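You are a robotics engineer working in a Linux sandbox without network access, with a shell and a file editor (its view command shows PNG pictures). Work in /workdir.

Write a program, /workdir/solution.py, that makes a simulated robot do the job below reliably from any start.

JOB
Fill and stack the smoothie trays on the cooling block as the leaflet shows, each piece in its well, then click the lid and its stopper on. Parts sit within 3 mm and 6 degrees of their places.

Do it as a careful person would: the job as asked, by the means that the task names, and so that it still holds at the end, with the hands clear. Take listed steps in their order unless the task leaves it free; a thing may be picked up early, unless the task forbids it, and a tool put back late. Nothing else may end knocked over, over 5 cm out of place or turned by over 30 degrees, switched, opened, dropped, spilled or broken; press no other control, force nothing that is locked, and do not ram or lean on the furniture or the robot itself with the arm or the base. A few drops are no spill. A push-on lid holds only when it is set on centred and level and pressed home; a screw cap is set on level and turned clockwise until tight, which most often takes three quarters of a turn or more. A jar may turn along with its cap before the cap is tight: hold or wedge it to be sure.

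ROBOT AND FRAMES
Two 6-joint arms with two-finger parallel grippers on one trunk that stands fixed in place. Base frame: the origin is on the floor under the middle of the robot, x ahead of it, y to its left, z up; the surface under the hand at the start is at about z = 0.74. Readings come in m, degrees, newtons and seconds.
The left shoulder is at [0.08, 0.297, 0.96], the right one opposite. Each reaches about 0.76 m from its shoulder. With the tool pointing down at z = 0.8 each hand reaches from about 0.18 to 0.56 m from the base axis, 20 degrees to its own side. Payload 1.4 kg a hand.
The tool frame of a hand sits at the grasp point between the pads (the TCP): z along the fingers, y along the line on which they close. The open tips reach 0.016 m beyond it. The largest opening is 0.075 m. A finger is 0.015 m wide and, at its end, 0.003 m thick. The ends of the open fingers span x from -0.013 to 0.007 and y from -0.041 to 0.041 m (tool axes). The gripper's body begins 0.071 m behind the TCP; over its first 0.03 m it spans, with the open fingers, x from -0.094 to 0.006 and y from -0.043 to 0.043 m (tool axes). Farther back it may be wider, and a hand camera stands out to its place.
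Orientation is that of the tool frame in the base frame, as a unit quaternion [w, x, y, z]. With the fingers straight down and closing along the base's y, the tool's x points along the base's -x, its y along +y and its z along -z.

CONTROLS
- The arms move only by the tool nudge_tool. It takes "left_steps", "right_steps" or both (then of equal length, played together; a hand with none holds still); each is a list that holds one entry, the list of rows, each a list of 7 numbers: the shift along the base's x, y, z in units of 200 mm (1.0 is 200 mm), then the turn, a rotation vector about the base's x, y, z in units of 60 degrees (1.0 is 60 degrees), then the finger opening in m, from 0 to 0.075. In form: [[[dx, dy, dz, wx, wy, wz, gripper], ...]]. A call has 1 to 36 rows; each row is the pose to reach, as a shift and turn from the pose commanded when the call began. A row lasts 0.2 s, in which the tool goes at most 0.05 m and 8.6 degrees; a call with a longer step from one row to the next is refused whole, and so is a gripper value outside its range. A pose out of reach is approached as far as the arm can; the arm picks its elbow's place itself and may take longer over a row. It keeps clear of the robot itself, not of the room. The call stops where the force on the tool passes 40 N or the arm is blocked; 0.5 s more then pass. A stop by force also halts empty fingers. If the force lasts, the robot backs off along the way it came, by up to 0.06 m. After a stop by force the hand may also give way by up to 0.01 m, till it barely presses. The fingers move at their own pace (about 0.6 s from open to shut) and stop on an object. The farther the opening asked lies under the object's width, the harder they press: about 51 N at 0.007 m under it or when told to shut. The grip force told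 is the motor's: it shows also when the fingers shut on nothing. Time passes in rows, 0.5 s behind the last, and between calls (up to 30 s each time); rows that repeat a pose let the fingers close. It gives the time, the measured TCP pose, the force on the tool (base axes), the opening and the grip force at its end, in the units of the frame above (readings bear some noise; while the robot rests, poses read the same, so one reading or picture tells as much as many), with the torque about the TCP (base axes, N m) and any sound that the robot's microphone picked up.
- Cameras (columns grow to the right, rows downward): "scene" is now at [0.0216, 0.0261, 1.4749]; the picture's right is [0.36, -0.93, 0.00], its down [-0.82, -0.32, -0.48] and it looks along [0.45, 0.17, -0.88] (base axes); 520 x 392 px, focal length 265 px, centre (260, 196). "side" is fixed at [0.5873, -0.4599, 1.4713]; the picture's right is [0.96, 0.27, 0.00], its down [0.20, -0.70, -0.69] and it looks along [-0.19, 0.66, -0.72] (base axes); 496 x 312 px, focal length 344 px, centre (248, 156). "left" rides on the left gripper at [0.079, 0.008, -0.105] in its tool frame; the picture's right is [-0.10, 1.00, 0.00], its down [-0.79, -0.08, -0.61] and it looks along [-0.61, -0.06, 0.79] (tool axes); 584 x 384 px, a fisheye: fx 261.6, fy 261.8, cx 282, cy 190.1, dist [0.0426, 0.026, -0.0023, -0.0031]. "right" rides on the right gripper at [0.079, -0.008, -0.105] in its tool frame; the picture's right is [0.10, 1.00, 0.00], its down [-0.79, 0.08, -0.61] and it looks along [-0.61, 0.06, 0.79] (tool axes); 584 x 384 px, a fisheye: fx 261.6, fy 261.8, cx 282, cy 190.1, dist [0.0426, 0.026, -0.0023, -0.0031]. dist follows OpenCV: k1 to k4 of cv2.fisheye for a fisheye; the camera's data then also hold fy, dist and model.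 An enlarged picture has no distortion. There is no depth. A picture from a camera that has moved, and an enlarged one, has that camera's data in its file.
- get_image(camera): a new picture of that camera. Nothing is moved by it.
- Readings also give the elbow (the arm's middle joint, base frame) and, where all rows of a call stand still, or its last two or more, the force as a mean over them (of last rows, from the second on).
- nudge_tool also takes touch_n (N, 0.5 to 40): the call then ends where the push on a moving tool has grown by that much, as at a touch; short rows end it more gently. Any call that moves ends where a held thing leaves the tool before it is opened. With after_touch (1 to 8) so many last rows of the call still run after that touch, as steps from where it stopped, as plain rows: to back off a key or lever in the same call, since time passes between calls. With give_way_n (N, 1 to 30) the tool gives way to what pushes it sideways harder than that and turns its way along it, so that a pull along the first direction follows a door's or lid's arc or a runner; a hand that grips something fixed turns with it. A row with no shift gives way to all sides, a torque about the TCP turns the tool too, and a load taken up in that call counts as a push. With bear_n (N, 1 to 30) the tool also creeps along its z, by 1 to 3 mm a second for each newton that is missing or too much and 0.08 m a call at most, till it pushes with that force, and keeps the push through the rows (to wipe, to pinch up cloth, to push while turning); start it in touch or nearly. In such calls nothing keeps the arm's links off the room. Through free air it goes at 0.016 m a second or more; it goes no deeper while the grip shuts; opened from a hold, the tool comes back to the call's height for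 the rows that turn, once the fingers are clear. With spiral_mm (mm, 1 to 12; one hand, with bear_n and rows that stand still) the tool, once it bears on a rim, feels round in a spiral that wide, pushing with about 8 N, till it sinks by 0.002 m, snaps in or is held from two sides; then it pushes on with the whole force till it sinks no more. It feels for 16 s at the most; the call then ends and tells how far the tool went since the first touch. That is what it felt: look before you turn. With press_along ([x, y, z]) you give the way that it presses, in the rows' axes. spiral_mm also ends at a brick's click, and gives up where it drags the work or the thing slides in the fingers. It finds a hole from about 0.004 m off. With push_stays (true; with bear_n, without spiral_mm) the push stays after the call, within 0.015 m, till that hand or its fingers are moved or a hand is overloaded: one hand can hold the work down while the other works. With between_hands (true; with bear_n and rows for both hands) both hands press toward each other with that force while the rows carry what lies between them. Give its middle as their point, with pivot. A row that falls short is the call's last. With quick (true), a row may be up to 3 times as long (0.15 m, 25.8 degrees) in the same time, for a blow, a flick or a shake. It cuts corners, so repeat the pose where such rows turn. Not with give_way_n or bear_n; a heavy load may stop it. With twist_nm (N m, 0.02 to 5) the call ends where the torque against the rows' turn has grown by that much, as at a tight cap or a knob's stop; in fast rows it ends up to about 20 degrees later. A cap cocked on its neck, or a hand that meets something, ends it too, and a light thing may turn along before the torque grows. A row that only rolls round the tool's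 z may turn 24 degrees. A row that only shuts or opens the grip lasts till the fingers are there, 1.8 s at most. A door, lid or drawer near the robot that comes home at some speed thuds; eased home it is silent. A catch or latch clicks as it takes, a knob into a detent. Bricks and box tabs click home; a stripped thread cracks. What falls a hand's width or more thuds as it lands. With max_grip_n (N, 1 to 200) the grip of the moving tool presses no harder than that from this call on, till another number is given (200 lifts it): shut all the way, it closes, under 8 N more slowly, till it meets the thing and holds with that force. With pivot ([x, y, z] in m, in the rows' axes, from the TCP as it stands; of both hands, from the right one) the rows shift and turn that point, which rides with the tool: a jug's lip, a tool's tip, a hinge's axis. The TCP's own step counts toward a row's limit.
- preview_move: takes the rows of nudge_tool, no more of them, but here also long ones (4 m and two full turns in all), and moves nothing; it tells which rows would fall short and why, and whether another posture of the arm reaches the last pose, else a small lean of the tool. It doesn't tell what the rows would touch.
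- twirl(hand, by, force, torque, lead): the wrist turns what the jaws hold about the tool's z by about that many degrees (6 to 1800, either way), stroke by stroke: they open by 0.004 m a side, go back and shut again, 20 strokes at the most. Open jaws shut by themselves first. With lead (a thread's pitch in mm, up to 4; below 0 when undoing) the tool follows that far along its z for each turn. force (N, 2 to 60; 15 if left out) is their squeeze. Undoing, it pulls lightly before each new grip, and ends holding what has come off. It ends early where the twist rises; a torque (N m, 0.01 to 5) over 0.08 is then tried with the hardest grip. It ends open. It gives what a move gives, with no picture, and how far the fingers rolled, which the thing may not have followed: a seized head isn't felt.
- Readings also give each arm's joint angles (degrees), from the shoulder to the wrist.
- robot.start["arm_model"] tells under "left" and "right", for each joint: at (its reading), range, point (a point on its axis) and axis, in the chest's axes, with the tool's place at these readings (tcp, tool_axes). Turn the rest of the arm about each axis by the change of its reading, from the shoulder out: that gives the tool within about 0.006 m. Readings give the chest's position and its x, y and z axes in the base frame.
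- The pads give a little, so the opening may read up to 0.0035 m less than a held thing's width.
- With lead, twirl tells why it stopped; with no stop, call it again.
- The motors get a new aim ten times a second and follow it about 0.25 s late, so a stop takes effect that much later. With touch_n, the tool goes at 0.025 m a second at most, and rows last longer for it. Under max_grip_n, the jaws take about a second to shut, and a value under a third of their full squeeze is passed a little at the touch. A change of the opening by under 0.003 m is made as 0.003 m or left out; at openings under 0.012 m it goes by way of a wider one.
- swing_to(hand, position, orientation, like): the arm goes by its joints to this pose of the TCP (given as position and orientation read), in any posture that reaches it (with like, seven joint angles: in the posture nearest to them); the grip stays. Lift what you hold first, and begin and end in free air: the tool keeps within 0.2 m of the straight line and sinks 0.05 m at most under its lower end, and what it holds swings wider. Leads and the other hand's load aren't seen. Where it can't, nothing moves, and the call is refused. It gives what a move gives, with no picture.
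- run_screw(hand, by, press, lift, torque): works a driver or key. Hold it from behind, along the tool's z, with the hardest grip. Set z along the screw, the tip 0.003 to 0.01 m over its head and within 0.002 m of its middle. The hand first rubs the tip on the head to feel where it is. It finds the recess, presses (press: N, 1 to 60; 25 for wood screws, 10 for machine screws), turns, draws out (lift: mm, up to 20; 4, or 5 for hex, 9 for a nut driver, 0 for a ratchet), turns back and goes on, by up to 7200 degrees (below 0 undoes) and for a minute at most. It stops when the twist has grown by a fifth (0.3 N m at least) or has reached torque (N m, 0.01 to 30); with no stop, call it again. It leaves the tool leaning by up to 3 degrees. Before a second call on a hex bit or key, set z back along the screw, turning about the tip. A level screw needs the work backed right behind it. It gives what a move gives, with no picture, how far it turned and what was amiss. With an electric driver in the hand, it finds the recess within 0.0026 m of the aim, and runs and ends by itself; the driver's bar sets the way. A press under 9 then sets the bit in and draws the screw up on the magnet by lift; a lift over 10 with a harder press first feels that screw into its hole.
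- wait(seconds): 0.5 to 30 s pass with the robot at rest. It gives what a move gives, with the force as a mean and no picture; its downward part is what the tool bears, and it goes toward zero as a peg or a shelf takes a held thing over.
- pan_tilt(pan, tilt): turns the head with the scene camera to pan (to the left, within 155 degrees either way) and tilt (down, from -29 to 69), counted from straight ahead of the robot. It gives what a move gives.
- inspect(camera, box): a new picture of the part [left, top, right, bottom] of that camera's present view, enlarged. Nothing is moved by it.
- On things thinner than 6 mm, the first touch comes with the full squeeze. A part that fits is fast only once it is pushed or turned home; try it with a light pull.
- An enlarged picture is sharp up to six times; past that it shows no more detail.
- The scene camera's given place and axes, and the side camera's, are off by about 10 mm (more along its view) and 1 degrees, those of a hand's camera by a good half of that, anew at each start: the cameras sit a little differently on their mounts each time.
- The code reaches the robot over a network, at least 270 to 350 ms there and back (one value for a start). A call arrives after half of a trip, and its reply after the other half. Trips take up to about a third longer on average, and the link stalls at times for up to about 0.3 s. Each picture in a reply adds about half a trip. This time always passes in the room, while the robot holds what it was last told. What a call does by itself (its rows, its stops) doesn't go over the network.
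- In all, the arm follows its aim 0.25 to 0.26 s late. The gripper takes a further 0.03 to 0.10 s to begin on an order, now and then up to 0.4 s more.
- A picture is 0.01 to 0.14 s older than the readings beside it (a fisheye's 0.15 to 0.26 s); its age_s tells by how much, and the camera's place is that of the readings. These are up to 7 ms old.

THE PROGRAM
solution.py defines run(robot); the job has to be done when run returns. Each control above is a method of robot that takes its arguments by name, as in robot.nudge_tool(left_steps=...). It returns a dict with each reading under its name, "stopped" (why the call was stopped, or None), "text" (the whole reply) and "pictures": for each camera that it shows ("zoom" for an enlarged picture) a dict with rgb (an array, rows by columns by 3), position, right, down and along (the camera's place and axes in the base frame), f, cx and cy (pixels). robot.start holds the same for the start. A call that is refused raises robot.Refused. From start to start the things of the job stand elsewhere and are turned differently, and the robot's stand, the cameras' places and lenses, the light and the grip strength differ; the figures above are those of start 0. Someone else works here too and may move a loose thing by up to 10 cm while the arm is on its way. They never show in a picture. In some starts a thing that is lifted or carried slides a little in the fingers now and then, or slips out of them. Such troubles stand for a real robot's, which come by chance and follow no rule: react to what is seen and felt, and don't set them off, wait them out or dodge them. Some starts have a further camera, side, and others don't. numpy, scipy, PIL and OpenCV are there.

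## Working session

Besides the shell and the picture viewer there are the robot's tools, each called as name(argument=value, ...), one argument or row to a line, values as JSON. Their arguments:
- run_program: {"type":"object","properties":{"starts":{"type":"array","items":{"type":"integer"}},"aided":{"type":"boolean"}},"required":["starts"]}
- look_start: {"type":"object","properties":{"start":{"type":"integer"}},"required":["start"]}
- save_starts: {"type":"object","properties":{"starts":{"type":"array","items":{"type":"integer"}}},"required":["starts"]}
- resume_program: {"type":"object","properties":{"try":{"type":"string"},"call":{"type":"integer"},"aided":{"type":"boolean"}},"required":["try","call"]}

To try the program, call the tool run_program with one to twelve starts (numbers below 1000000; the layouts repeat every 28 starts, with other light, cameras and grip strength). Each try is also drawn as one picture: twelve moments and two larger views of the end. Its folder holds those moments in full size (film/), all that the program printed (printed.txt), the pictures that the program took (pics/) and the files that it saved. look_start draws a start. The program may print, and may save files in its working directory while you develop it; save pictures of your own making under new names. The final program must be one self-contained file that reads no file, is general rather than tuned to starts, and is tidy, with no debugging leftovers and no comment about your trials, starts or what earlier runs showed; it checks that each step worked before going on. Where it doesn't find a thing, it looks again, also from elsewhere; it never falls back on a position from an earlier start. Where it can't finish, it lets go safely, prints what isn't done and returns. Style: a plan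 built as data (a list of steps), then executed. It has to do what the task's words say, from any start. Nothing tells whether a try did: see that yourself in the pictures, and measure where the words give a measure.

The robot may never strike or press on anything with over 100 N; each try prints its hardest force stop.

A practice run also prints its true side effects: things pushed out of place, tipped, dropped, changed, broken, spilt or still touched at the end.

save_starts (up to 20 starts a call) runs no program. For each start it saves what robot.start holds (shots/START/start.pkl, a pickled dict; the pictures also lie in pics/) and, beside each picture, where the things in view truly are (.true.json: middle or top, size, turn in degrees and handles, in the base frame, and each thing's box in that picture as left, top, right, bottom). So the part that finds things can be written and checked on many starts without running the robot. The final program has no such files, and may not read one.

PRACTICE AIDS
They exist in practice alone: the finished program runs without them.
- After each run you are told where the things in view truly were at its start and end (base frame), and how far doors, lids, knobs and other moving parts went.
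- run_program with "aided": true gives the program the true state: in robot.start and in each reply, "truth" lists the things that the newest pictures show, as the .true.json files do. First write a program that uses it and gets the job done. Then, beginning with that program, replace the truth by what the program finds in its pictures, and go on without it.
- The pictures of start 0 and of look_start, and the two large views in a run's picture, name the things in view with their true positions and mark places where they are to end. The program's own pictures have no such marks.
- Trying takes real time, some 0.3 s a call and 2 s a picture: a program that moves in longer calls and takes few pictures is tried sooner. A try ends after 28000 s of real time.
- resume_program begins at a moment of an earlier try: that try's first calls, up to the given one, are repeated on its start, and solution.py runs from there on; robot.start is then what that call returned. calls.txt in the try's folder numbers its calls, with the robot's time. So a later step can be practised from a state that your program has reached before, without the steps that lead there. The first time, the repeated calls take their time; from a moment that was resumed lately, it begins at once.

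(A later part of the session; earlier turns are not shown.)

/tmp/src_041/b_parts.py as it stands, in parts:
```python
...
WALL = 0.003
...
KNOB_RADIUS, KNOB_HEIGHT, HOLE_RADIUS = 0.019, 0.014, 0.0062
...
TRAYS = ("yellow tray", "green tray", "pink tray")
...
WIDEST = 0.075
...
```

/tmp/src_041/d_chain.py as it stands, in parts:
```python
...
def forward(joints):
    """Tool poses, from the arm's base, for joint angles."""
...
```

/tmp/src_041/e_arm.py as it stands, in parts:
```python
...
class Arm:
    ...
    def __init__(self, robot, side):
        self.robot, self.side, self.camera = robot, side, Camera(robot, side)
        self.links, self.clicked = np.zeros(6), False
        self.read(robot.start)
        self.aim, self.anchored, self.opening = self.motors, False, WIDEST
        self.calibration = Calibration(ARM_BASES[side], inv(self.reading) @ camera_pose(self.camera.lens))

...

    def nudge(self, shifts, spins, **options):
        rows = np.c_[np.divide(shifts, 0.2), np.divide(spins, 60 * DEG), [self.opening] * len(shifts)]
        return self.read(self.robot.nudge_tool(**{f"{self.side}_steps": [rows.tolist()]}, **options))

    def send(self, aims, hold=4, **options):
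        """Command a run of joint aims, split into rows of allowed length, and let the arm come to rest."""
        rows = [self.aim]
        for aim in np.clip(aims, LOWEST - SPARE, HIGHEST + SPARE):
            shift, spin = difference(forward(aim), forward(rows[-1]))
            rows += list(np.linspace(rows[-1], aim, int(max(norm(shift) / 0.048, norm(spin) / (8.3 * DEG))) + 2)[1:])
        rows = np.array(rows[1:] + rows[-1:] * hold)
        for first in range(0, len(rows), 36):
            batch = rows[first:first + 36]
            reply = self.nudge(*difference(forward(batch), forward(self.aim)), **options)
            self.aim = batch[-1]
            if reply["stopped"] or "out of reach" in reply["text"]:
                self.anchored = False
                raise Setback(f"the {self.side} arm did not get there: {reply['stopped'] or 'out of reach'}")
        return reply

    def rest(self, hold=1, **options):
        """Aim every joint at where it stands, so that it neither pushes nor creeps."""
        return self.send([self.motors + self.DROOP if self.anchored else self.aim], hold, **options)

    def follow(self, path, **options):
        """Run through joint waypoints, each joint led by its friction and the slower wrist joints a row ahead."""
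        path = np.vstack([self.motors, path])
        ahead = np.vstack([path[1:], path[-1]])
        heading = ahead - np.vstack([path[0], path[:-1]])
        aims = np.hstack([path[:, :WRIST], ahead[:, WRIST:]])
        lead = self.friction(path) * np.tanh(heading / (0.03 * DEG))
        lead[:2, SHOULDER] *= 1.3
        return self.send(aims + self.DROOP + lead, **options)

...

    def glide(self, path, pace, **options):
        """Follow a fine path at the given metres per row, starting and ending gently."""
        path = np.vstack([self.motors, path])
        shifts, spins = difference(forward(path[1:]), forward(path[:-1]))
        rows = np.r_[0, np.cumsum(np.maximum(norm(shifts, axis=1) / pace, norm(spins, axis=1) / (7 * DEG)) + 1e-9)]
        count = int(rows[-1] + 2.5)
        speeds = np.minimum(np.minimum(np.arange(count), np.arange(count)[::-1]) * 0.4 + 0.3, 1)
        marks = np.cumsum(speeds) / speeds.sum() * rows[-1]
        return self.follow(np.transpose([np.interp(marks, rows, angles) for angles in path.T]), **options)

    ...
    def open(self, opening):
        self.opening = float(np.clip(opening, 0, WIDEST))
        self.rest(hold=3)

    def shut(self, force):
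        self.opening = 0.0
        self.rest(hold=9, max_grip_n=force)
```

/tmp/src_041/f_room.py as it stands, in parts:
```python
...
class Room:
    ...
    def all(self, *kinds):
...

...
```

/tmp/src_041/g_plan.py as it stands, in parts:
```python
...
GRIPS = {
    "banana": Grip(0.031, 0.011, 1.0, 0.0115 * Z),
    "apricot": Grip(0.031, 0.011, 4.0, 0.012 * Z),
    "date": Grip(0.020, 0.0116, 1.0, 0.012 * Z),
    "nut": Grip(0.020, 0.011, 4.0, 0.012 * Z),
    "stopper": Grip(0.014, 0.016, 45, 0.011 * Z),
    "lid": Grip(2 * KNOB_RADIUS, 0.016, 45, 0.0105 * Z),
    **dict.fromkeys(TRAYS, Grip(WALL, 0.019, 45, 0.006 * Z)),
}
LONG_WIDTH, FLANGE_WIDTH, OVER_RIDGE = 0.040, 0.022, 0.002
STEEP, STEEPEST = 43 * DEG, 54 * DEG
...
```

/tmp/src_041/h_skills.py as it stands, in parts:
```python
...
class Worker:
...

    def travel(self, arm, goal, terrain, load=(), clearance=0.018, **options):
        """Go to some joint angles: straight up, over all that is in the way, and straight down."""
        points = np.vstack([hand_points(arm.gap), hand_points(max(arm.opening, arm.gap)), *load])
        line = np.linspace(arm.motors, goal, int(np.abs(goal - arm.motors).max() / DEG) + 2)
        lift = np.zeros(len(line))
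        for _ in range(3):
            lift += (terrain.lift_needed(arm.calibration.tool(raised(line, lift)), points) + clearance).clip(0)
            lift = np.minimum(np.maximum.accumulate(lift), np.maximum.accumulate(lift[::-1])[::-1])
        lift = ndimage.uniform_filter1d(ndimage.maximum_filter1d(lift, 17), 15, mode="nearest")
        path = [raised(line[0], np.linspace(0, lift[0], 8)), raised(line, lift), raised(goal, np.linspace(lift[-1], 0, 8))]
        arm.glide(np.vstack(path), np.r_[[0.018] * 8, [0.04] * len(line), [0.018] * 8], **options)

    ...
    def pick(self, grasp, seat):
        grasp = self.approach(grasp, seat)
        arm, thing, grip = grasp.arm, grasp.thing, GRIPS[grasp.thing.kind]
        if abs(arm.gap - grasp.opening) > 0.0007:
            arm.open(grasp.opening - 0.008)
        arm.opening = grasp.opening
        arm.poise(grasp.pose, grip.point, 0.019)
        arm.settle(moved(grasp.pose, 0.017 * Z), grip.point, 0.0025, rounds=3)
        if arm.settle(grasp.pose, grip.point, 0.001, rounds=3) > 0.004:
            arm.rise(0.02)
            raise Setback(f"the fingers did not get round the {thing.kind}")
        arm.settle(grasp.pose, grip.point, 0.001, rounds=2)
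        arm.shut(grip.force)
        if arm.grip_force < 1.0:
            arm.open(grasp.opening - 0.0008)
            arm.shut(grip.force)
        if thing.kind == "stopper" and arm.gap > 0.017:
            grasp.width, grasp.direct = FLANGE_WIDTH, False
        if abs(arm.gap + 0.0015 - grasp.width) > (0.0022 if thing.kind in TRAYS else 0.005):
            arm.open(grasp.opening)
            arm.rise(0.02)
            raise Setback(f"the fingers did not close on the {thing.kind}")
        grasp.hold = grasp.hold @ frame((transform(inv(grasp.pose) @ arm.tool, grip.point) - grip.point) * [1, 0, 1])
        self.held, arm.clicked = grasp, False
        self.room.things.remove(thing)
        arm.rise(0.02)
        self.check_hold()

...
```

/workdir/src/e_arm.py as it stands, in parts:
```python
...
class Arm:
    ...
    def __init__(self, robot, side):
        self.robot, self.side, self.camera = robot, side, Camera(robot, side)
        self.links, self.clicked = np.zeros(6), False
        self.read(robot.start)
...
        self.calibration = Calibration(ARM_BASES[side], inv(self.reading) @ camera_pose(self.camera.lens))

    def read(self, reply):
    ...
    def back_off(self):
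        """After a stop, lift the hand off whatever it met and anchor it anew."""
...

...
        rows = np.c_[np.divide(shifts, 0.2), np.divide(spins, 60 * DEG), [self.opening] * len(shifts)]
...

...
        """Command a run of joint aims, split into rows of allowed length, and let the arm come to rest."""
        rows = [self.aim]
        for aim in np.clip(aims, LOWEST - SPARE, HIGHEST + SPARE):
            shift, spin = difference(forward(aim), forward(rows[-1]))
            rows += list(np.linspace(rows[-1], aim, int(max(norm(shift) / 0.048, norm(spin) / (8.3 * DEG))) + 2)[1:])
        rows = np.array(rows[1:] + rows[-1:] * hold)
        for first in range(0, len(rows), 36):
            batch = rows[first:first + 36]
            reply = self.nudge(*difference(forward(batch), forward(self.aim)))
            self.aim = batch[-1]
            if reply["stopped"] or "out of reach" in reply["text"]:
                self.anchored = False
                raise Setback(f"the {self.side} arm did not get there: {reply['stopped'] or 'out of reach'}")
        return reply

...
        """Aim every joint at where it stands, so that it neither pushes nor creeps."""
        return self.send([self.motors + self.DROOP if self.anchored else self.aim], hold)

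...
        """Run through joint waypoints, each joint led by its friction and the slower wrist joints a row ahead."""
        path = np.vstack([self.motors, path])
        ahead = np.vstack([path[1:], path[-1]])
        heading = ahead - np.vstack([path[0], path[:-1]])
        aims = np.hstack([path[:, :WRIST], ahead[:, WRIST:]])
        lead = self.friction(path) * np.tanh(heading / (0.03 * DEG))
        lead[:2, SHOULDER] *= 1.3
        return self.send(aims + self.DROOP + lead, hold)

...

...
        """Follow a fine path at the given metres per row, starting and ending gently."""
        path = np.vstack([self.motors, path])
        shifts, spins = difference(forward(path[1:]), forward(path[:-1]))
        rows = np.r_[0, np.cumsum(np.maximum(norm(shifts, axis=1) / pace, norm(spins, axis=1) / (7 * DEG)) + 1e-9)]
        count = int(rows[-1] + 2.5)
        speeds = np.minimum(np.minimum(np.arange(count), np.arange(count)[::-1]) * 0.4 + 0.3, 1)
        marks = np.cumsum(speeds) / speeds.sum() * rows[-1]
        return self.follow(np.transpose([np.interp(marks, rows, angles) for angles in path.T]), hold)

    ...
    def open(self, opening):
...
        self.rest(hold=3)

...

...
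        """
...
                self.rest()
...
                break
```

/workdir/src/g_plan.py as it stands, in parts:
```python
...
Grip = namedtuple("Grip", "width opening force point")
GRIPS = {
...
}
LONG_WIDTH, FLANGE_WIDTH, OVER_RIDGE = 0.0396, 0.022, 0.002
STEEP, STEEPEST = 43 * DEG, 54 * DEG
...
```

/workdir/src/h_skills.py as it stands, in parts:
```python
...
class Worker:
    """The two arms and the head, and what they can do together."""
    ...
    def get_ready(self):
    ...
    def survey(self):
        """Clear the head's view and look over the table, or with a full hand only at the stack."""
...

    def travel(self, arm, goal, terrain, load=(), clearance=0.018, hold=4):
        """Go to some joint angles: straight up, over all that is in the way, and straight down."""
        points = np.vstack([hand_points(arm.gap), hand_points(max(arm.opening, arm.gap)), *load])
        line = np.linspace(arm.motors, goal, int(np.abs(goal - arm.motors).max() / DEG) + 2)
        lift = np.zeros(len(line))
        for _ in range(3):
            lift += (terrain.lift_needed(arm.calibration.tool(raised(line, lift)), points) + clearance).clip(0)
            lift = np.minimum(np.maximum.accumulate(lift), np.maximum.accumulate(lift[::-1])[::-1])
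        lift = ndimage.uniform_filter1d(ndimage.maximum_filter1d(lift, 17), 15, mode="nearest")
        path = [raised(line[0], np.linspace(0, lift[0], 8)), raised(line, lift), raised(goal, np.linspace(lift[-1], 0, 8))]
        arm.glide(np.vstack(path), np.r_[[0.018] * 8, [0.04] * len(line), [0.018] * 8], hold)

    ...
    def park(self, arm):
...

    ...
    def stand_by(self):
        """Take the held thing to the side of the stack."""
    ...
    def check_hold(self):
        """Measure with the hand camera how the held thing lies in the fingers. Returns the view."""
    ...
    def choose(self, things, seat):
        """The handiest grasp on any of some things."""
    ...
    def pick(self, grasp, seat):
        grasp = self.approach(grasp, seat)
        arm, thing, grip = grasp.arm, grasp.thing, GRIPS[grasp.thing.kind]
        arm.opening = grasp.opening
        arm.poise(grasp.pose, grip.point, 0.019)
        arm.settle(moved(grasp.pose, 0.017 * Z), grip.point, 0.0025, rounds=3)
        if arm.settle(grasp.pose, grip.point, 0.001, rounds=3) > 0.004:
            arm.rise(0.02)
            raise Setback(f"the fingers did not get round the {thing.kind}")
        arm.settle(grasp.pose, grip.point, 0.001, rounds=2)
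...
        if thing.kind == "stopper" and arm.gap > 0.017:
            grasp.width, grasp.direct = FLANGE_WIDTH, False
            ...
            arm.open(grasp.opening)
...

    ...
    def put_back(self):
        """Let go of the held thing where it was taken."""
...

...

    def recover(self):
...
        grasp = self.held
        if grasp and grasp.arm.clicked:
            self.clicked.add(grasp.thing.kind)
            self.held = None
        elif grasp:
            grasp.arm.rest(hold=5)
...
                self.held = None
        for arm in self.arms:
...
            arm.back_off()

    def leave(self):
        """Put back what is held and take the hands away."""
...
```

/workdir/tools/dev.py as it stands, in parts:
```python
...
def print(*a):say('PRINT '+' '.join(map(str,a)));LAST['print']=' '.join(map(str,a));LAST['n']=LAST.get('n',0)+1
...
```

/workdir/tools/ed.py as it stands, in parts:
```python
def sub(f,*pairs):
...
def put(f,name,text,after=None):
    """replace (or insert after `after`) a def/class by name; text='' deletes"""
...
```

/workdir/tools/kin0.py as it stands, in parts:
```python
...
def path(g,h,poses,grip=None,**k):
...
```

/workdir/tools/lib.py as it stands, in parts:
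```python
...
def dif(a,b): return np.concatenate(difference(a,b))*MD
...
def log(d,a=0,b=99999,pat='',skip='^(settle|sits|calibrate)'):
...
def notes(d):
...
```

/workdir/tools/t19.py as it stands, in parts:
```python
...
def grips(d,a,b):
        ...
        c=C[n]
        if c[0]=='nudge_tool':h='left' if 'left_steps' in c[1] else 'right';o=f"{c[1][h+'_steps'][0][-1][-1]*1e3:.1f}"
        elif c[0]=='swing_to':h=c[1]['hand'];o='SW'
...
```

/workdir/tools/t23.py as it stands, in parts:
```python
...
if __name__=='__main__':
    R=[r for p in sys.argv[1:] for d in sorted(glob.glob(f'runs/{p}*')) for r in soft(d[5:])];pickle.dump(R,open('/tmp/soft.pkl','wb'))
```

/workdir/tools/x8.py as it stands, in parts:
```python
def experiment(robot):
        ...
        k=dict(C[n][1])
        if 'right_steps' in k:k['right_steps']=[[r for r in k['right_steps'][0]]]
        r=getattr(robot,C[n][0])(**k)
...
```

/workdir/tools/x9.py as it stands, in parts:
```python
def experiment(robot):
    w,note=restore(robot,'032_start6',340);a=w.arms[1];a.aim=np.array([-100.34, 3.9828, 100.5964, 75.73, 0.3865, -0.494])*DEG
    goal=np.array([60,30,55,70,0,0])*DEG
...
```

```bash
cd /workdir && cp -r src /tmp/src_041 && tools/r <<'E'
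from ed import *
sub('e_arm.py','''        return self.read(self.robot.nudge_tool(**{f"{self.side}_steps": [rows.tolist()]}, **options))''',
'''        limit = 200 if self.opening else 45
        return self.read(self.robot.nudge_tool(**{f"{self.side}_steps": [rows.tolist()]}, max_grip_n=limit))''',
'def nudge(self, shifts, spins, **options):','def nudge(self, shifts, spins):',
'def send(self, aims, hold=4, **options):','def send(self, aims, hold=4):',
'forward(self.aim)), **options)','forward(self.aim)))',
'def rest(self, hold=1, **options):','def rest(self, hold=1):',
'self.aim], hold, **options)','self.aim], hold)',
'def follow(self, path, **options):','def follow(self, path, hold):',
'+ lead, **options)','+ lead, hold)',
'def glide(self, path, pace, **options):','def glide(self, path, pace, hold=4):',
'in path.T]), **options)','in path.T]), hold)',
'''    def shut(self, force):
        self.opening = 0.0
        self.rest(hold=9, max_grip_n=force)''','''    def shut(self, width, force):
        """Shut the fingers all the way or, given a force, step by step till they press that hard on soft food.

        The gripper makes no step under 3 mm, so the finer steps go by way of a wider opening.
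        """
        if not force:
            self.opening = 0.0
            return self.rest(hold=9)
        for opening in width + np.r_[0.0055, 0.0023, np.arange(-0.0009, -0.0065, -0.0006)]:
            if self.opening - opening < 0.003:
                self.open(self.opening + 0.0033)
            self.open(opening)
            if self.grip_force > force:
                break''')
sub('g_plan.py','''    "banana": Grip(0.031, 0.011, 1.0, 0.0115 * Z),
    "apricot": Grip(0.031, 0.011, 4.0, 0.012 * Z),
    "date": Grip(0.020, 0.0116, 1.0, 0.012 * Z),
    "nut": Grip(0.020, 0.011, 4.0, 0.012 * Z),
    "stopper": Grip(0.014, 0.016, 45, 0.011 * Z),
    "lid": Grip(2 * KNOB_RADIUS, 0.016, 45, 0.0105 * Z),
    **dict.fromkeys(TRAYS, Grip(WALL, 0.019, 45, 0.006 * Z)),''','''    "banana": Grip(0.0302, 0.0118, 1.6, 0.0115 * Z),
    "apricot": Grip(0.0302, 0.0118, 2.5, 0.012 * Z),
    "date": Grip(0.0198, 0.0114, 1.6, 0.012 * Z),
    "nut": Grip(0.0198, 0.0114, 2.5, 0.012 * Z),
    "stopper": Grip(0.014, 0.016, None, 0.011 * Z),
    "lid": Grip(2 * KNOB_RADIUS, 0.016, None, 0.0105 * Z),
    **dict.fromkeys(TRAYS, Grip(WALL, 0.019, None, 0.006 * Z)),''','LONG_WIDTH, FLANGE_WIDTH, OVER_RIDGE = 0.040,','LONG_WIDTH, FLANGE_WIDTH, OVER_RIDGE = 0.0396,')
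sub('h_skills.py','''        if abs(arm.gap - grasp.opening) > 0.0007:
            arm.open(grasp.opening - 0.008)
''','','''        arm.shut(grip.force)
        if arm.grip_force < 1.0:
            arm.open(grasp.opening - 0.0008)
            arm.shut(grip.force)
''','''        arm.shut(grasp.width, grip.force)
''','clearance=0.018, **options):','clearance=0.018, hold=4):','[0.018] * 8], **options)','[0.018] * 8], hold)')
put('h_skills.py','recover','''    def recover(self):
        """After a setback: get the arms in hand again, and open any fingers that have nothing left to hold."""
        grasp = self.held
        if grasp and grasp.arm.clicked:
            self.clicked.add(grasp.thing.kind)
            self.held = None
        elif grasp:
            grasp.arm.rest(hold=5)
            if grasp.arm.gap < max(0.3 * grasp.width, grasp.width - 0.008) or grasp.arm.grip_force < 0.35:
                self.held = None
        for arm in self.arms:
            if arm.shut_from and not self.held:
                arm.open(arm.shut_from)
            arm.back_off()
''')
sub('e_arm.py','''        self.opening = float(np.clip(opening, 0, WIDEST))
        self.rest(hold=3)
''','''        self.opening, self.shut_from = opening, None
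        self.rest(hold=3)
''','''        if not force:
            self.opening = 0.0
            return self.rest(hold=9)
        for opening in width + np.r_[0.0055, 0.0023, np.arange(-0.0009, -0.0065, -0.0006)]:
            if self.opening - opening < 0.003:
                self.open(self.opening + 0.0033)
            self.open(opening)
            if self.grip_force > force:
                break''','''        self.shut_from = self.opening
        for opening in width + np.r_[0.0055, 0.0023, np.arange(-0.0009, -0.0065, -0.0006)] if force else [0.0]:
            if self.opening - opening < 0.003:
                self.opening += 0.0033
                self.rest()
            self.opening = opening
            self.rest(hold=2 if force else 9)
            if force and self.grip_force > force:
                break''','self.aim, self.anchored, self.opening = self.motors, False, WIDEST','self.aim, self.anchored, self.opening, self.shut_from = self.motors, False, WIDEST, None')
E
cat > tools/x7.py <<'E'
def experiment(robot):
    w=Worker(robot);w.get_ready()
    for i,t in enumerate(w.room.all("banana")[:6]+w.room.all("date")[:4]+w.room.all("nut")[:1]+w.room.all("apricot")[:1]):
        try:
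            w.recover();w.pick(w.choose([t],None),None);a=w.held.arm
            w.stand_by();w.check_hold();w.put_back();w.park(a)
        except Setback as e:print(e);w.leave()
E
tools/r tools/lint.py; tools/r tools/build.py tools/rec.py tools/dev.py tools/x7.py
```

```text
undefined top self
unused {'SIDE'}
```

run_program(
  starts=[6,9,158,165],
  aided=true,
)

```text
start 6: the program ran to its end; ended at 597 s after 269 calls; force stops 0; side effects: none; picture: runs/042_start6/film.png
truly, at the start (base frame, m): cooling block middle [0.339, 0.123, 0.755], turned -170.0 degrees; yellow freezer tray middle [0.453, 0.503, 0.768], turned -90.0 degrees; banana round middle [0.332, -0.187, 0.76], turned 10.0 degrees; banana round middle [0.421, -0.257, 0.76], turned -120.0 degrees; banana round middle [0.332, -0.072, 0.76], turned 11.0 degrees; large date middle [0.278, -0.05, 0.758], turned 160.0 degrees; large date middle [0.38, -0.103, 0.758], turned -79.0 degrees; green freezer tray middle [0.417, 0.315, 0.768], turned 0.0 degrees; banana round middle [0.332, -0.018, 0.76], turned 11.0 degrees; dried apricot middle [0.277, -0.131, 0.758], turned -10.0 degrees; banana round middle [0.276, -0.24, 0.76], turned -16.0 degrees; brazil nut middle [0.332, -0.26, 0.758], turned 116.0 degrees; brazil nut middle [0.386, -0.188, 0.758], turned 1.0 degrees; pink freezer tray middle [0.293, 0.504, 0.768], turned -90.0 degrees; dried apricot middle [0.222, -0.105, 0.751], turned 56.0 degrees; banana round middle [0.276, -0.184, 0.76], turned -11.0 degrees
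truly, at the end (base frame, m): cooling block middle [0.339, 0.123, 0.755], turned -170.0 degrees; yellow freezer tray middle [0.453, 0.503, 0.768], turned -90.0 degrees; banana round middle [0.332, -0.187, 0.76], turned 10.0 degrees; banana round middle [0.42, -0.257, 0.76], turned -120.0 degrees; banana round middle [0.333, -0.07, 0.76], turned 13.0 degrees; large date middle [0.278, -0.051, 0.758], turned 160.0 degrees; large date middle [0.38, -0.102, 0.758], turned -80.0 degrees; green freezer tray middle [0.417, 0.315, 0.768], turned 0.0 degrees; banana round middle [0.332, -0.017, 0.76], turned 10.0 degrees; dried apricot middle [0.278, -0.131, 0.758], turned -10.0 degrees; banana round middle [0.276, -0.24, 0.76], turned -17.0 degrees; brazil nut middle [0.332, -0.26, 0.758], turned 116.0 degrees; brazil nut middle [0.386, -0.188, 0.758], turned 1.0 degrees; pink freezer tray middle [0.293, 0.504, 0.768], turned -90.0 degrees; dried apricot middle [0.221, -0.105, 0.751], turned 56.0 degrees; banana round middle [0.277, -0.184, 0.76], turned -10.0 degrees
cpu 13 prints 4 the right arm did not get there: stopped in row 3 (right hand): the he

start 9: the program ran to its end; ended at 637 s after 277 calls; force stops 0; side effects: pack yellow banana broken; pack yellow date broken; pack green banana broken; picture: runs/042_start9/film.png
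truly, at the start (base frame, m): cooling block middle [0.553, 0.241, 0.755], turned -97.0 degrees; yellow freezer tray middle [0.575, 0.62, 0.768], turned -90.0 degrees; banana round middle [0.432, -0.087, 0.76], turned 10.0 degrees; banana round middle [0.429, -0.029, 0.76], turned 13.0 degrees; banana round middle [0.384, 0.131, 0.75], turned -9.0 degrees; large date middle [0.484, -0.03, 0.758], turned -8.0 degrees; large date middle [0.485, 0.027, 0.758], turned 0.0 degrees; green freezer tray middle [0.54, 0.432, 0.768], turned 0.0 degrees; banana round middle [0.432, 0.082, 0.76], turned 11.0 degrees; dried apricot middle [0.409, 0.02, 0.758], turned 174.0 degrees; banana round middle [0.336, -0.143, 0.76], turned -4.0 degrees; brazil nut middle [0.516, -0.141, 0.758], turned -146.0 degrees; brazil nut middle [0.486, -0.088, 0.758], turned 1.0 degrees; pink freezer tray middle [0.415, 0.62, 0.768], turned -90.0 degrees; dried apricot middle [0.345, 0.03, 0.758], turned -142.0 degrees; banana round middle [0.376, -0.084, 0.76], turned -11.0 degrees
truly, at the end (base frame, m): cooling block middle [0.553, 0.241, 0.755], turned -97.0 degrees; yellow freezer tray middle [0.575, 0.62, 0.768], turned -90.0 degrees; banana round middle [0.43, -0.088, 0.76], turned 10.0 degrees; banana round middle [0.428, -0.031, 0.76], turned 14.0 degrees; banana round middle [0.383, 0.13, 0.75], turned -9.0 degrees; large date middle [0.482, -0.035, 0.758], turned -4.0 degrees; large date middle [0.482, 0.022, 0.758], turned 5.0 degrees; green freezer tray middle [0.54, 0.432, 0.768], turned 0.0 degrees; banana round middle [0.433, 0.081, 0.76], turned 11.0 degrees; dried apricot middle [0.409, 0.02, 0.758], turned 174.0 degrees; banana round middle [0.336, -0.143, 0.76], turned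 -4.0 degrees; brazil nut middle [0.516, -0.141, 0.758], turned -146.0 degrees; brazil nut middle [0.485, -0.089, 0.758], turned 0.0 degrees; pink freezer tray middle [0.415, 0.62, 0.768], turned -90.0 degrees; dried apricot middle [0.345, 0.03, 0.758], turned -142.0 degrees; banana round middle [0.376, -0.085, 0.76], turned -11.0 degrees
cpu 17 prints 6 the right arm did not get there: stopped in row 1 (right hand): the he

start 158: the program ran to its end; ended at 661 s after 309 calls; force stops 0; side effects: pack yellow banana broken; pack green banana broken; picture: runs/042_start158/film.png
truly, at the start (base frame, m): cooling block middle [0.396, 0.142, 0.755], turned -162.0 degrees; yellow freezer tray middle [0.619, 0.515, 0.766], turned 77.0 degrees; banana round middle [0.447, -0.215, 0.76], turned 49.0 degrees; banana round middle [0.379, -0.129, 0.76], turned 13.0 degrees; banana round middle [0.382, -0.072, 0.76], turned 11.0 degrees; large date middle [0.44, -0.14, 0.758], turned 67.0 degrees; large date middle [0.435, -0.073, 0.758], turned 0.0 degrees; green freezer tray middle [0.49, 0.332, 0.768], turned 0.0 degrees; banana round middle [0.382, -0.018, 0.76], turned 11.0 degrees; dried apricot middle [0.327, -0.131, 0.758], turned -10.0 degrees; banana round middle [0.326, -0.24, 0.76], turned -16.0 degrees; brazil nut middle [0.606, -0.271, 0.758], turned 15.0 degrees; brazil nut middle [0.508, -0.24, 0.758], turned -102.0 degrees; pink freezer tray middle [0.365, 0.52, 0.768], turned -90.0 degrees; dried apricot middle [0.275, -0.06, 0.753], turned 73.0 degrees; banana round middle [0.275, -0.177, 0.755], turned -6.0 degrees
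truly, at the end (base frame, m): cooling block middle [0.396, 0.142, 0.755], turned -162.0 degrees; yellow freezer tray middle [0.631, 0.517, 0.765], turned 81.0 degrees; banana round middle [0.449, -0.216, 0.76], turned 49.0 degrees; banana round middle [0.38, -0.129, 0.76], turned 13.0 degrees; banana round middle [0.382, -0.071, 0.76], turned 11.0 degrees; large date middle [0.399, -0.188, 0.758], turned 68.0 degrees; large date middle [0.436, -0.073, 0.758], turned -2.0 degrees; green freezer tray middle [0.49, 0.332, 0.768], turned 0.0 degrees; banana round middle [0.383, -0.017, 0.76], turned 11.0 degrees; dried apricot middle [0.33, -0.132, 0.758], turned -11.0 degrees; banana round middle [0.328, -0.241, 0.76], turned -17.0 degrees; brazil nut middle [0.606, -0.27, 0.758], turned 14.0 degrees; brazil nut middle [0.508, -0.24, 0.758], turned -102.0 degrees; pink freezer tray middle [0.365, 0.52, 0.768], turned -90.0 degrees; dried apricot middle [0.275, -0.06, 0.753], turned 73.0 degrees; banana round middle [0.276, -0.18, 0.756], turned -9.0 degrees
cpu 19 prints 1 the right arm did not get there: stopped in row 8 (right hand): the he

start 165: the program ran to its end; ended at 743 s after 326 calls; force stops 0; side effects: pack yellow banana broken; pack green banana broken; picture: runs/042_start165/film.png
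truly, at the start (base frame, m): cooling block middle [0.463, 0.236, 0.755], turned -87.0 degrees; yellow freezer tray middle [0.514, 0.62, 0.768], turned -92.0 degrees; banana round middle [0.382, -0.087, 0.76], turned 10.0 degrees; banana round middle [0.379, -0.029, 0.76], turned 13.0 degrees; banana round middle [0.382, 0.028, 0.76], turned 11.0 degrees; large date middle [0.434, -0.03, 0.758], turned -8.0 degrees; large date middle [0.435, 0.027, 0.758], turned 0.0 degrees; green freezer tray middle [0.407, 0.416, 0.768], turned 175.0 degrees; banana round middle [0.382, 0.082, 0.76], turned 11.0 degrees; dried apricot middle [0.327, -0.031, 0.758], turned -10.0 degrees; banana round middle [0.336, -0.152, 0.76], turned 83.0 degrees; brazil nut middle [0.435, -0.14, 0.758], turned -1.0 degrees; brazil nut middle [0.436, -0.088, 0.758], turned 1.0 degrees; pink freezer tray middle [0.354, 0.625, 0.768], turned -92.0 degrees; dried apricot middle [0.324, 0.026, 0.758], turned -18.0 degrees; banana round middle [0.275, -0.089, 0.755], turned 173.0 degrees
truly, at the end (base frame, m): cooling block middle [0.463, 0.236, 0.755], turned -87.0 degrees; yellow freezer tray middle [0.514, 0.62, 0.768], turned -92.0 degrees; banana round middle [0.381, -0.086, 0.76], turned 10.0 degrees; banana round middle [0.427, -0.216, 0.75], turned 3.0 degrees; banana round middle [0.381, 0.028, 0.76], turned 11.0 degrees; large date middle [0.434, -0.03, 0.758], turned -8.0 degrees; large date middle [0.432, 0.028, 0.758], turned -1.0 degrees; green freezer tray middle [0.407, 0.416, 0.768], turned 175.0 degrees; banana round middle [0.381, 0.082, 0.76], turned 11.0 degrees; dried apricot middle [0.327, -0.031, 0.758], turned -10.0 degrees; banana round middle [0.337, -0.152,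 0.76], turned 83.0 degrees; brazil nut middle [0.435, -0.14, 0.758], turned -1.0 degrees; brazil nut middle [0.435, -0.089, 0.758], turned 0.0 degrees; pink freezer tray middle [0.354, 0.625, 0.768], turned -92.0 degrees; dried apricot middle [0.324, 0.026, 0.758], turned -18.0 degrees; banana round middle [0.276, -0.09, 0.756], turned 172.0 degrees
cpu 20 prints 2 the right arm did not get there: stopped in row 1 (right hand): the he
```

```bash
cd /workdir && cat > tools/t24.py <<'E'
from t19 import *
def shuts(d):
    C,N=notes(d);a=None
    A=[(n,k['msg']) for n,k in N if k.get('msg','').startswith('approach')]
    for (n,m),e in zip(A,[a[0] for a in A[1:]]+[len(C)]):
        h=m.split()[1];w=float(m.split(' w ')[1].split()[0]);out=[];prev=None;last=None
        for c in C[n:e]:
            if c[0]=='nudge_tool' and h+'_steps' in c[1]:
                o=c[1][h+'_steps'][0][-1][-1];g,F=c[2][h+'_finger_gap']*1e3,c[2][h+'_finger_force']
                if o>w+.009 and out:break
                if o<w+.004 and (o!=prev or abs(F-last)>1.2 or c[2]['stopped']):out.append((f'{o*1e3:.1f}>' if o!=prev else '')+f'{g:.1f}/{F}'+'!'*bool(c[2]['stopped']));last=F
                prev=o
        print(d[9:],n,m.split()[2][:3],*out)
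if __name__=='__main__':
    for d in sys.argv[1:]:shuts(d)
E
tools/r tools/t24.py 042_start6 042_start9 042_start158 042_start165
```

```text
6 46 ban 32.5>32.1/0.0 29.3>29.4/2.7!
6 59 ban 32.5>32.4/0.1 29.3>28.1/7.5
6 80 ban 32.5>32.1/0.1 29.3>29.7/1.6 32.6>32.7/0.0 28.7>29.2/3.1 28.6/0.0!
6 99 ban 32.5>32.7/0.1 29.3>28.4/7.1
6 119 ban 32.5>32.4/0.2 29.3>29.7/1.9
6 139 ban 32.5>32.7/0.1 29.3>28.4/7.2
6 161 dat 22.1>22.4/0.0 18.9>18.1/9.4
6 182 dat 22.1>22.1/0.1 18.9>18.1/9.8
6 203 dat 22.1>22.1/0.0 18.9>18.1/9.4
6 227 dat 22.1>22.1/0.1 18.9>18.1/9.9
6 247 nut 22.1>22.1/0.0 18.9>18.6/59.8!
6 260 apr 32.5>32.4/0.0 29.3>28.9/11.2!
9 47 ban 32.5>32.0/0.0 29.3>29.4/2.5!
9 60 ban 32.5>32.3/0.0 29.3>28.2/7.2
9 82 ban 32.5>32.3/0.2 29.3>28.5/6.6!
9 95 ban 32.5>32.3/0.0 29.3>28.2/6.7
9 115 ban 32.5>32.3/0.1 29.3>29.1/0.0 32.6>33.0/0.1 28.7>29.1/0.0 32.0>32.0/0.0 28.1>28.2/0.1 31.4>31.0/0.0 27.5>26.9/0.1 30.8>31.0/0.1 26.9>26.9/0.1 30.2>30.1/0.1 26.3>26.2/0.5 29.6>30.1/0.1 25.7>24.3/5.0
9 147 ban 32.5>32.3/0.1 29.3>29.4/0.6!
9 163 dat 41.9>41.6/0.1 38.7>37.8/6.5
9 186 dat 22.1>21.8/0.1 18.9>18.6/0.8!
9 201 dat 22.1>22.4/0.0 18.9>19.2/2.9!
9 217 dat 22.1>22.1/0.1 18.9>18.2/8.6
9 236 nut 22.1>22.1/0.1 18.9>19.2/58.2 18.9/57.6!
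9 258 apr 32.5>32.0/0.0 29.3>29.8/4.5
158 46 ban 32.5>31.8/0.0 29.3>29.4/2.1
158 65 ban 32.5>32.5/0.1 29.3>29.0/0.0 32.6>32.2/0.0 28.7>29.0/0.0 32.0>32.2/0.1 28.1>28.3/0.1 31.4>31.1/0.1 27.5>27.3/0.0 30.8>31.1/0.0 26.9>27.3/0.1 30.2>30.1/0.0 26.3>26.2/1.7
158 94 ban 32.5>32.5/0.0 29.3>28.3/5.5
158 117 ban 32.5>32.2/0.1 29.3>29.7/2.1
158 137 ban 32.5>32.5/0.0 29.3>28.3/6.1
158 157 ban 32.5>32.5/0.0 29.3>29.0/0.1 32.6>32.9/0.1 28.7>29.0/0.0 32.0>31.8/0.1 28.1>28.0/0.0 31.4>31.1/0.0 27.5>28.0/0.0 30.8>31.1/0.0 26.9>26.9/0.0 30.2>30.1/0.1 26.3>26.2/1.1 29.6>29.0/0.0 25.7>24.5/5.3
158 189 dat 22.1>22.7/0.0 18.9>19.2/3.4
158 208 dat 22.1>22.0/0.0 18.9>18.2/8.2
158 228 dat 22.1>22.0/0.0 18.9>18.2/7.2
158 249 dat 22.1>22.0/0.0 18.9>18.2/7.8
158 272 nut 22.1>22.4/0.0 18.9>19.2/50.1 18.9/50.2!
158 292 apr 32.5>31.8/0.0 29.3>29.7/3.8
165 47 ban 32.5>31.9/0.0 29.3>29.4/1.9
165 68 ban 32.5>32.5/0.0 29.3>29.1/0.0 32.6>33.0/0.1 28.7>29.1/0.1 32.0>31.9/0.1 28.1>28.0/0.0 31.4>31.1/0.0 27.5>28.0/0.0 30.8>31.1/0.0 26.9>26.9/0.0 30.2>30.0/0.0 26.3>26.0/0.1 29.6>30.2/0.0 25.7>26.0/0.6 29.0>29.1/0.1 25.1>25.2/1.4 28.4>28.3/0.0 24.5>24.9/2.4
165 103 ban 32.5>32.8/0.1 29.3>28.3/5.8
165 122 ban 32.5>32.2/0.0 29.3>29.1/0.1 32.6>33.0/0.0 28.7>29.1/0.1 32.0>32.2/0.0 28.1>28.0/0.0 31.4>31.1/0.0 27.5>27.2/0.0 30.8>31.1/0.0 26.9>27.2/0.0 30.2>30.2/0.1 26.3>26.3/0.2 29.6>29.1/0.1 25.7>24.1/4.9
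165 154 ban 32.5>32.2/0.1 29.3>29.7/2.5 29.1/0.0!
165 176 ban 32.5>32.2/0.1 29.3>29.7/1.6 32.6>32.5/0.0 28.7>29.1/3.0
165 202 dat 41.9>42.0/0.1 38.7>37.8/6.8
165 222 dat 22.1>21.8/0.0 18.9>19.3/2.2
165 246 dat 22.1>22.1/0.1 18.9>18.2/9.8
165 269 dat 22.1>22.1/0.1 18.9>18.2/9.5
165 289 nut 22.1>22.1/0.1 18.9>19.3/59.3 19.0/58.8!
165 310 apr 32.5>31.9/0.0 29.3>29.7/4.2
```

```bash
cd /workdir && cp -r src /tmp/src_042 && cp /tmp/src_041/*.py src/ && tools/r <<'E'
from t19 import *
for d,a,b in (('032_start6',643,660),('032_start6',749,762),('032_start9',642,652),('032_start9',338,346)):
    log(d,a,b,pat='^(check_hold|PRINT)');C,N=notes(d);print([(n,len(C[n][1].get('left_steps',C[n][1].get('right_steps'))[0])) for n in range(a,a+6) if C[n][0]=='nudge_tool'])
# slides: big changes between successive check_holds
for p in ('028','030','031','032','039'):
  for d in sorted(glob.glob(f'runs/{p}*')):
    C,N=notes(d[5:]);first=True;out=[];g=0
    for n,k in N:
        m=k.get('msg','')
        if m.startswith('shut'):first=True;g+=1
        if k.get('who')=='check_hold':
            e=dif(k['pose'],k['start'])
            if not first and k['sup']>.3 and (norm(e[:3])>2.5 or norm(e[3:5])>7):out.append(f"{n}:{k['colour'][:3]}{np.round(e).astype(int).tolist()}".replace(' ',''))
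            first=False
        if 'left the tool' in m:out.append(f'{n}:LEFT')
    if out:print(d[5:],g,*out)
E
```

```text
645 check_hold date sup 0.81 d [0.2 -0.1 -0.0 0.4 -0.3 -0.5]
648 check_hold date sup 0.80 d [-0.4 0.0 -0.0 0.3 0.5 0.6]
653 check_hold date sup 0.66 d [-0.1 -0.1 0.0 -0.0 0.1 -0.6]
659 check_hold date sup 0.65 d [-0.0 0.0 0.0 0.2 0.0 -0.1]
[(643, 10), (644, 9), (646, 20)]
751 check_hold banana sup 0.56 d [-0.4 -0.2 0.0 -0.0 0.5 0.1]
754 check_hold banana sup 0.53 d [1.4 0.7 0.5 0.2 0.9 0.4]
758 check_hold banana sup 0.53 d [-0.1 0.4 0.1 0.5 -0.0 -0.3]
[(749, 10), (750, 9), (752, 16)]
644 check_hold banana sup 0.71 d [1.4 -0.1 0.3 0.5 1.6 1.6]
647 check_hold banana sup 0.61 d [0.7 0.0 0.3 0.3 0.8 -0.0]
651 check_hold banana sup 0.60 d [-0.3 -0.5 0.1 0.5 -0.4 -0.5]
[(642, 10), (643, 9), (645, 8)]
340 check_hold banana sup 0.59 d [1.1 -0.1 0.1 0.1 0.8 0.4]
341 PRINT banana in the yellow tray (round 2): the left arm did not get there: stopped in row 5 (left hand): the held thing left the tool; the commanded pose is now the measured one
[(338, 10), (339, 9), (341, 17), (342, 4)]
028_start10 40 963:dat[0,0,0,0,-9,0] 1025:ban[0,0,0,-1,9,0] 1183:gre[-1,0,2,0,0,0]
028_start5 29 72:yel[-3,-2,3,0,0,0] 292:gre[0,3,4,0,4,-1] 326:nut[-2,0,0,1,8,0]
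030_start119 30 64:yel[-2,-1,2,1,0,0] 179:ban[0,0,0,1,9,1] 970:apr[-1,0,0,-1,10,2] 1079:gre[-2,2,1,0,-3,0]
030_start4 25 268:gre[-2,1,1,0,0,0]
031_start11 4 68:yel[-1,3,2,0,0,0]
032_start11 9 66:yel[-1,3,0,-1,0,-1]
032_start14 29 293:gre[-3,1,7,0,-3,0] 784:apr[0,0,0,-1,7,1] 861:gre[-1,-2,3,0,0,0]
032_start19 29 64:yel[-2,1,0,0,2,0] 463:ban[-2,0,0,2,-9,2] 858:gre[-1,3,3,0,1,0]
032_start4 32 64:yel[1,0,5,0,5,0] 266:gre[-2,1,1,0,0,0] 948:gre[-1,-2,3,0,0,0] 969:gre[-3,-3,10,0,0,-1] 975:gre[-2,-2,2,0,0,0] 997:gre[-3,-3,3,1,-1,0] 1025:gre[0,-2,2,0,1,0] 1031:gre[2,2,1,0,0,0]
032_start6 30 60:LEFT 79:LEFT 502:ban[-1,0,0,7,-4,3] 955:LEFT
032_start9 28 68:yel[2,3,1,-1,0,-1] 341:LEFT 407:gre[0,-2,2,0,0,0]
039_start148 25 732:apr[-1,0,0,-1,13,0]
039_start149 31 71:yel[1,3,1,0,0,0]
039_start151 31 522:apr[-1,0,0,-1,8,1]
039_start155 32 592:pin[0,0,7,0,-2,0] 792:LEFT
039_start158 31 146:LEFT 162:LEFT 179:LEFT 506:apr[0,0,0,-1,8,2] 1081:LEFT
039_start162 37 978:LEFT 1210:ban[0,0,0,0,8,2] 1215:LEFT
039_start163 35 303:ban[-1,0,0,-1,8,0] 608:LEFT
039_start164 29 629:pin[0,0,4,0,-1,0] 911:gre[-1,1,3,0,0,0]
039_start165 21 100:LEFT 204:ban[1,0,0,1,-9,0] 235:ban[0,0,0,2,-9,-1] 236:LEFT 245:ban[0,0,0,4,-6,0] 249:ban[-3,0,0,0,-8,1]
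039_start167 35 838:LEFT
```

```bash
cd /workdir && tools/r <<'E'
from ed import *
put('h_skills.py','recover','''    def recover(self):
        """After a setback: get the arms in hand again, and open any fingers that have nothing left to hold."""
        grasp = self.held
        if grasp and grasp.arm.clicked:
            self.clicked.add(grasp.thing.kind)
            self.held = None
        elif grasp:
            grasp.arm.rest(hold=5)
            if grasp.arm.gap < max(0.3 * grasp.width, grasp.width - 0.008) or grasp.arm.grip_force < 0.35:
                self.held = None
        for arm in self.arms:
            if arm.shut_from and not self.held:
                arm.open(arm.shut_from)
            arm.back_off()
''')
sub('e_arm.py','''        self.opening = float(np.clip(opening, 0, WIDEST))
        self.rest(hold=3)
''','''        self.opening, self.shut_from = opening, None
        self.rest(hold=3)
''','''        self.opening = 0.0
        self.rest(hold=9, max_grip_n=force)''','''        self.shut_from, self.opening = self.opening, (self.opening - 0.0133) * (force < 2)
        self.rest(hold=9, max_grip_n=force)''','self.aim, self.anchored, self.opening = self.motors, False, WIDEST','self.aim, self.anchored, self.opening, self.shut_from = self.motors, False, WIDEST, None')
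E
cat > tools/x7.py <<'E'
def experiment(robot):
  w=Worker(robot);w.get_ready()
  for rep in range(2):
    for i,t in enumerate(w.room.all("banana")[:6]+w.room.all("date")[:4]):
        try:
            w.recover();w.pick(w.choose([t],None),None);a=w.held.arm
            w.stand_by();w.check_hold();w.put_back();w.park(a)
        except Setback as e:print(e);w.leave()
    w.survey()
E
tools/r tools/lint.py; tools/r tools/build.py tools/rec.py tools/dev.py tools/x7.py
```

```text
undefined top self
unused {'SIDE'}
```

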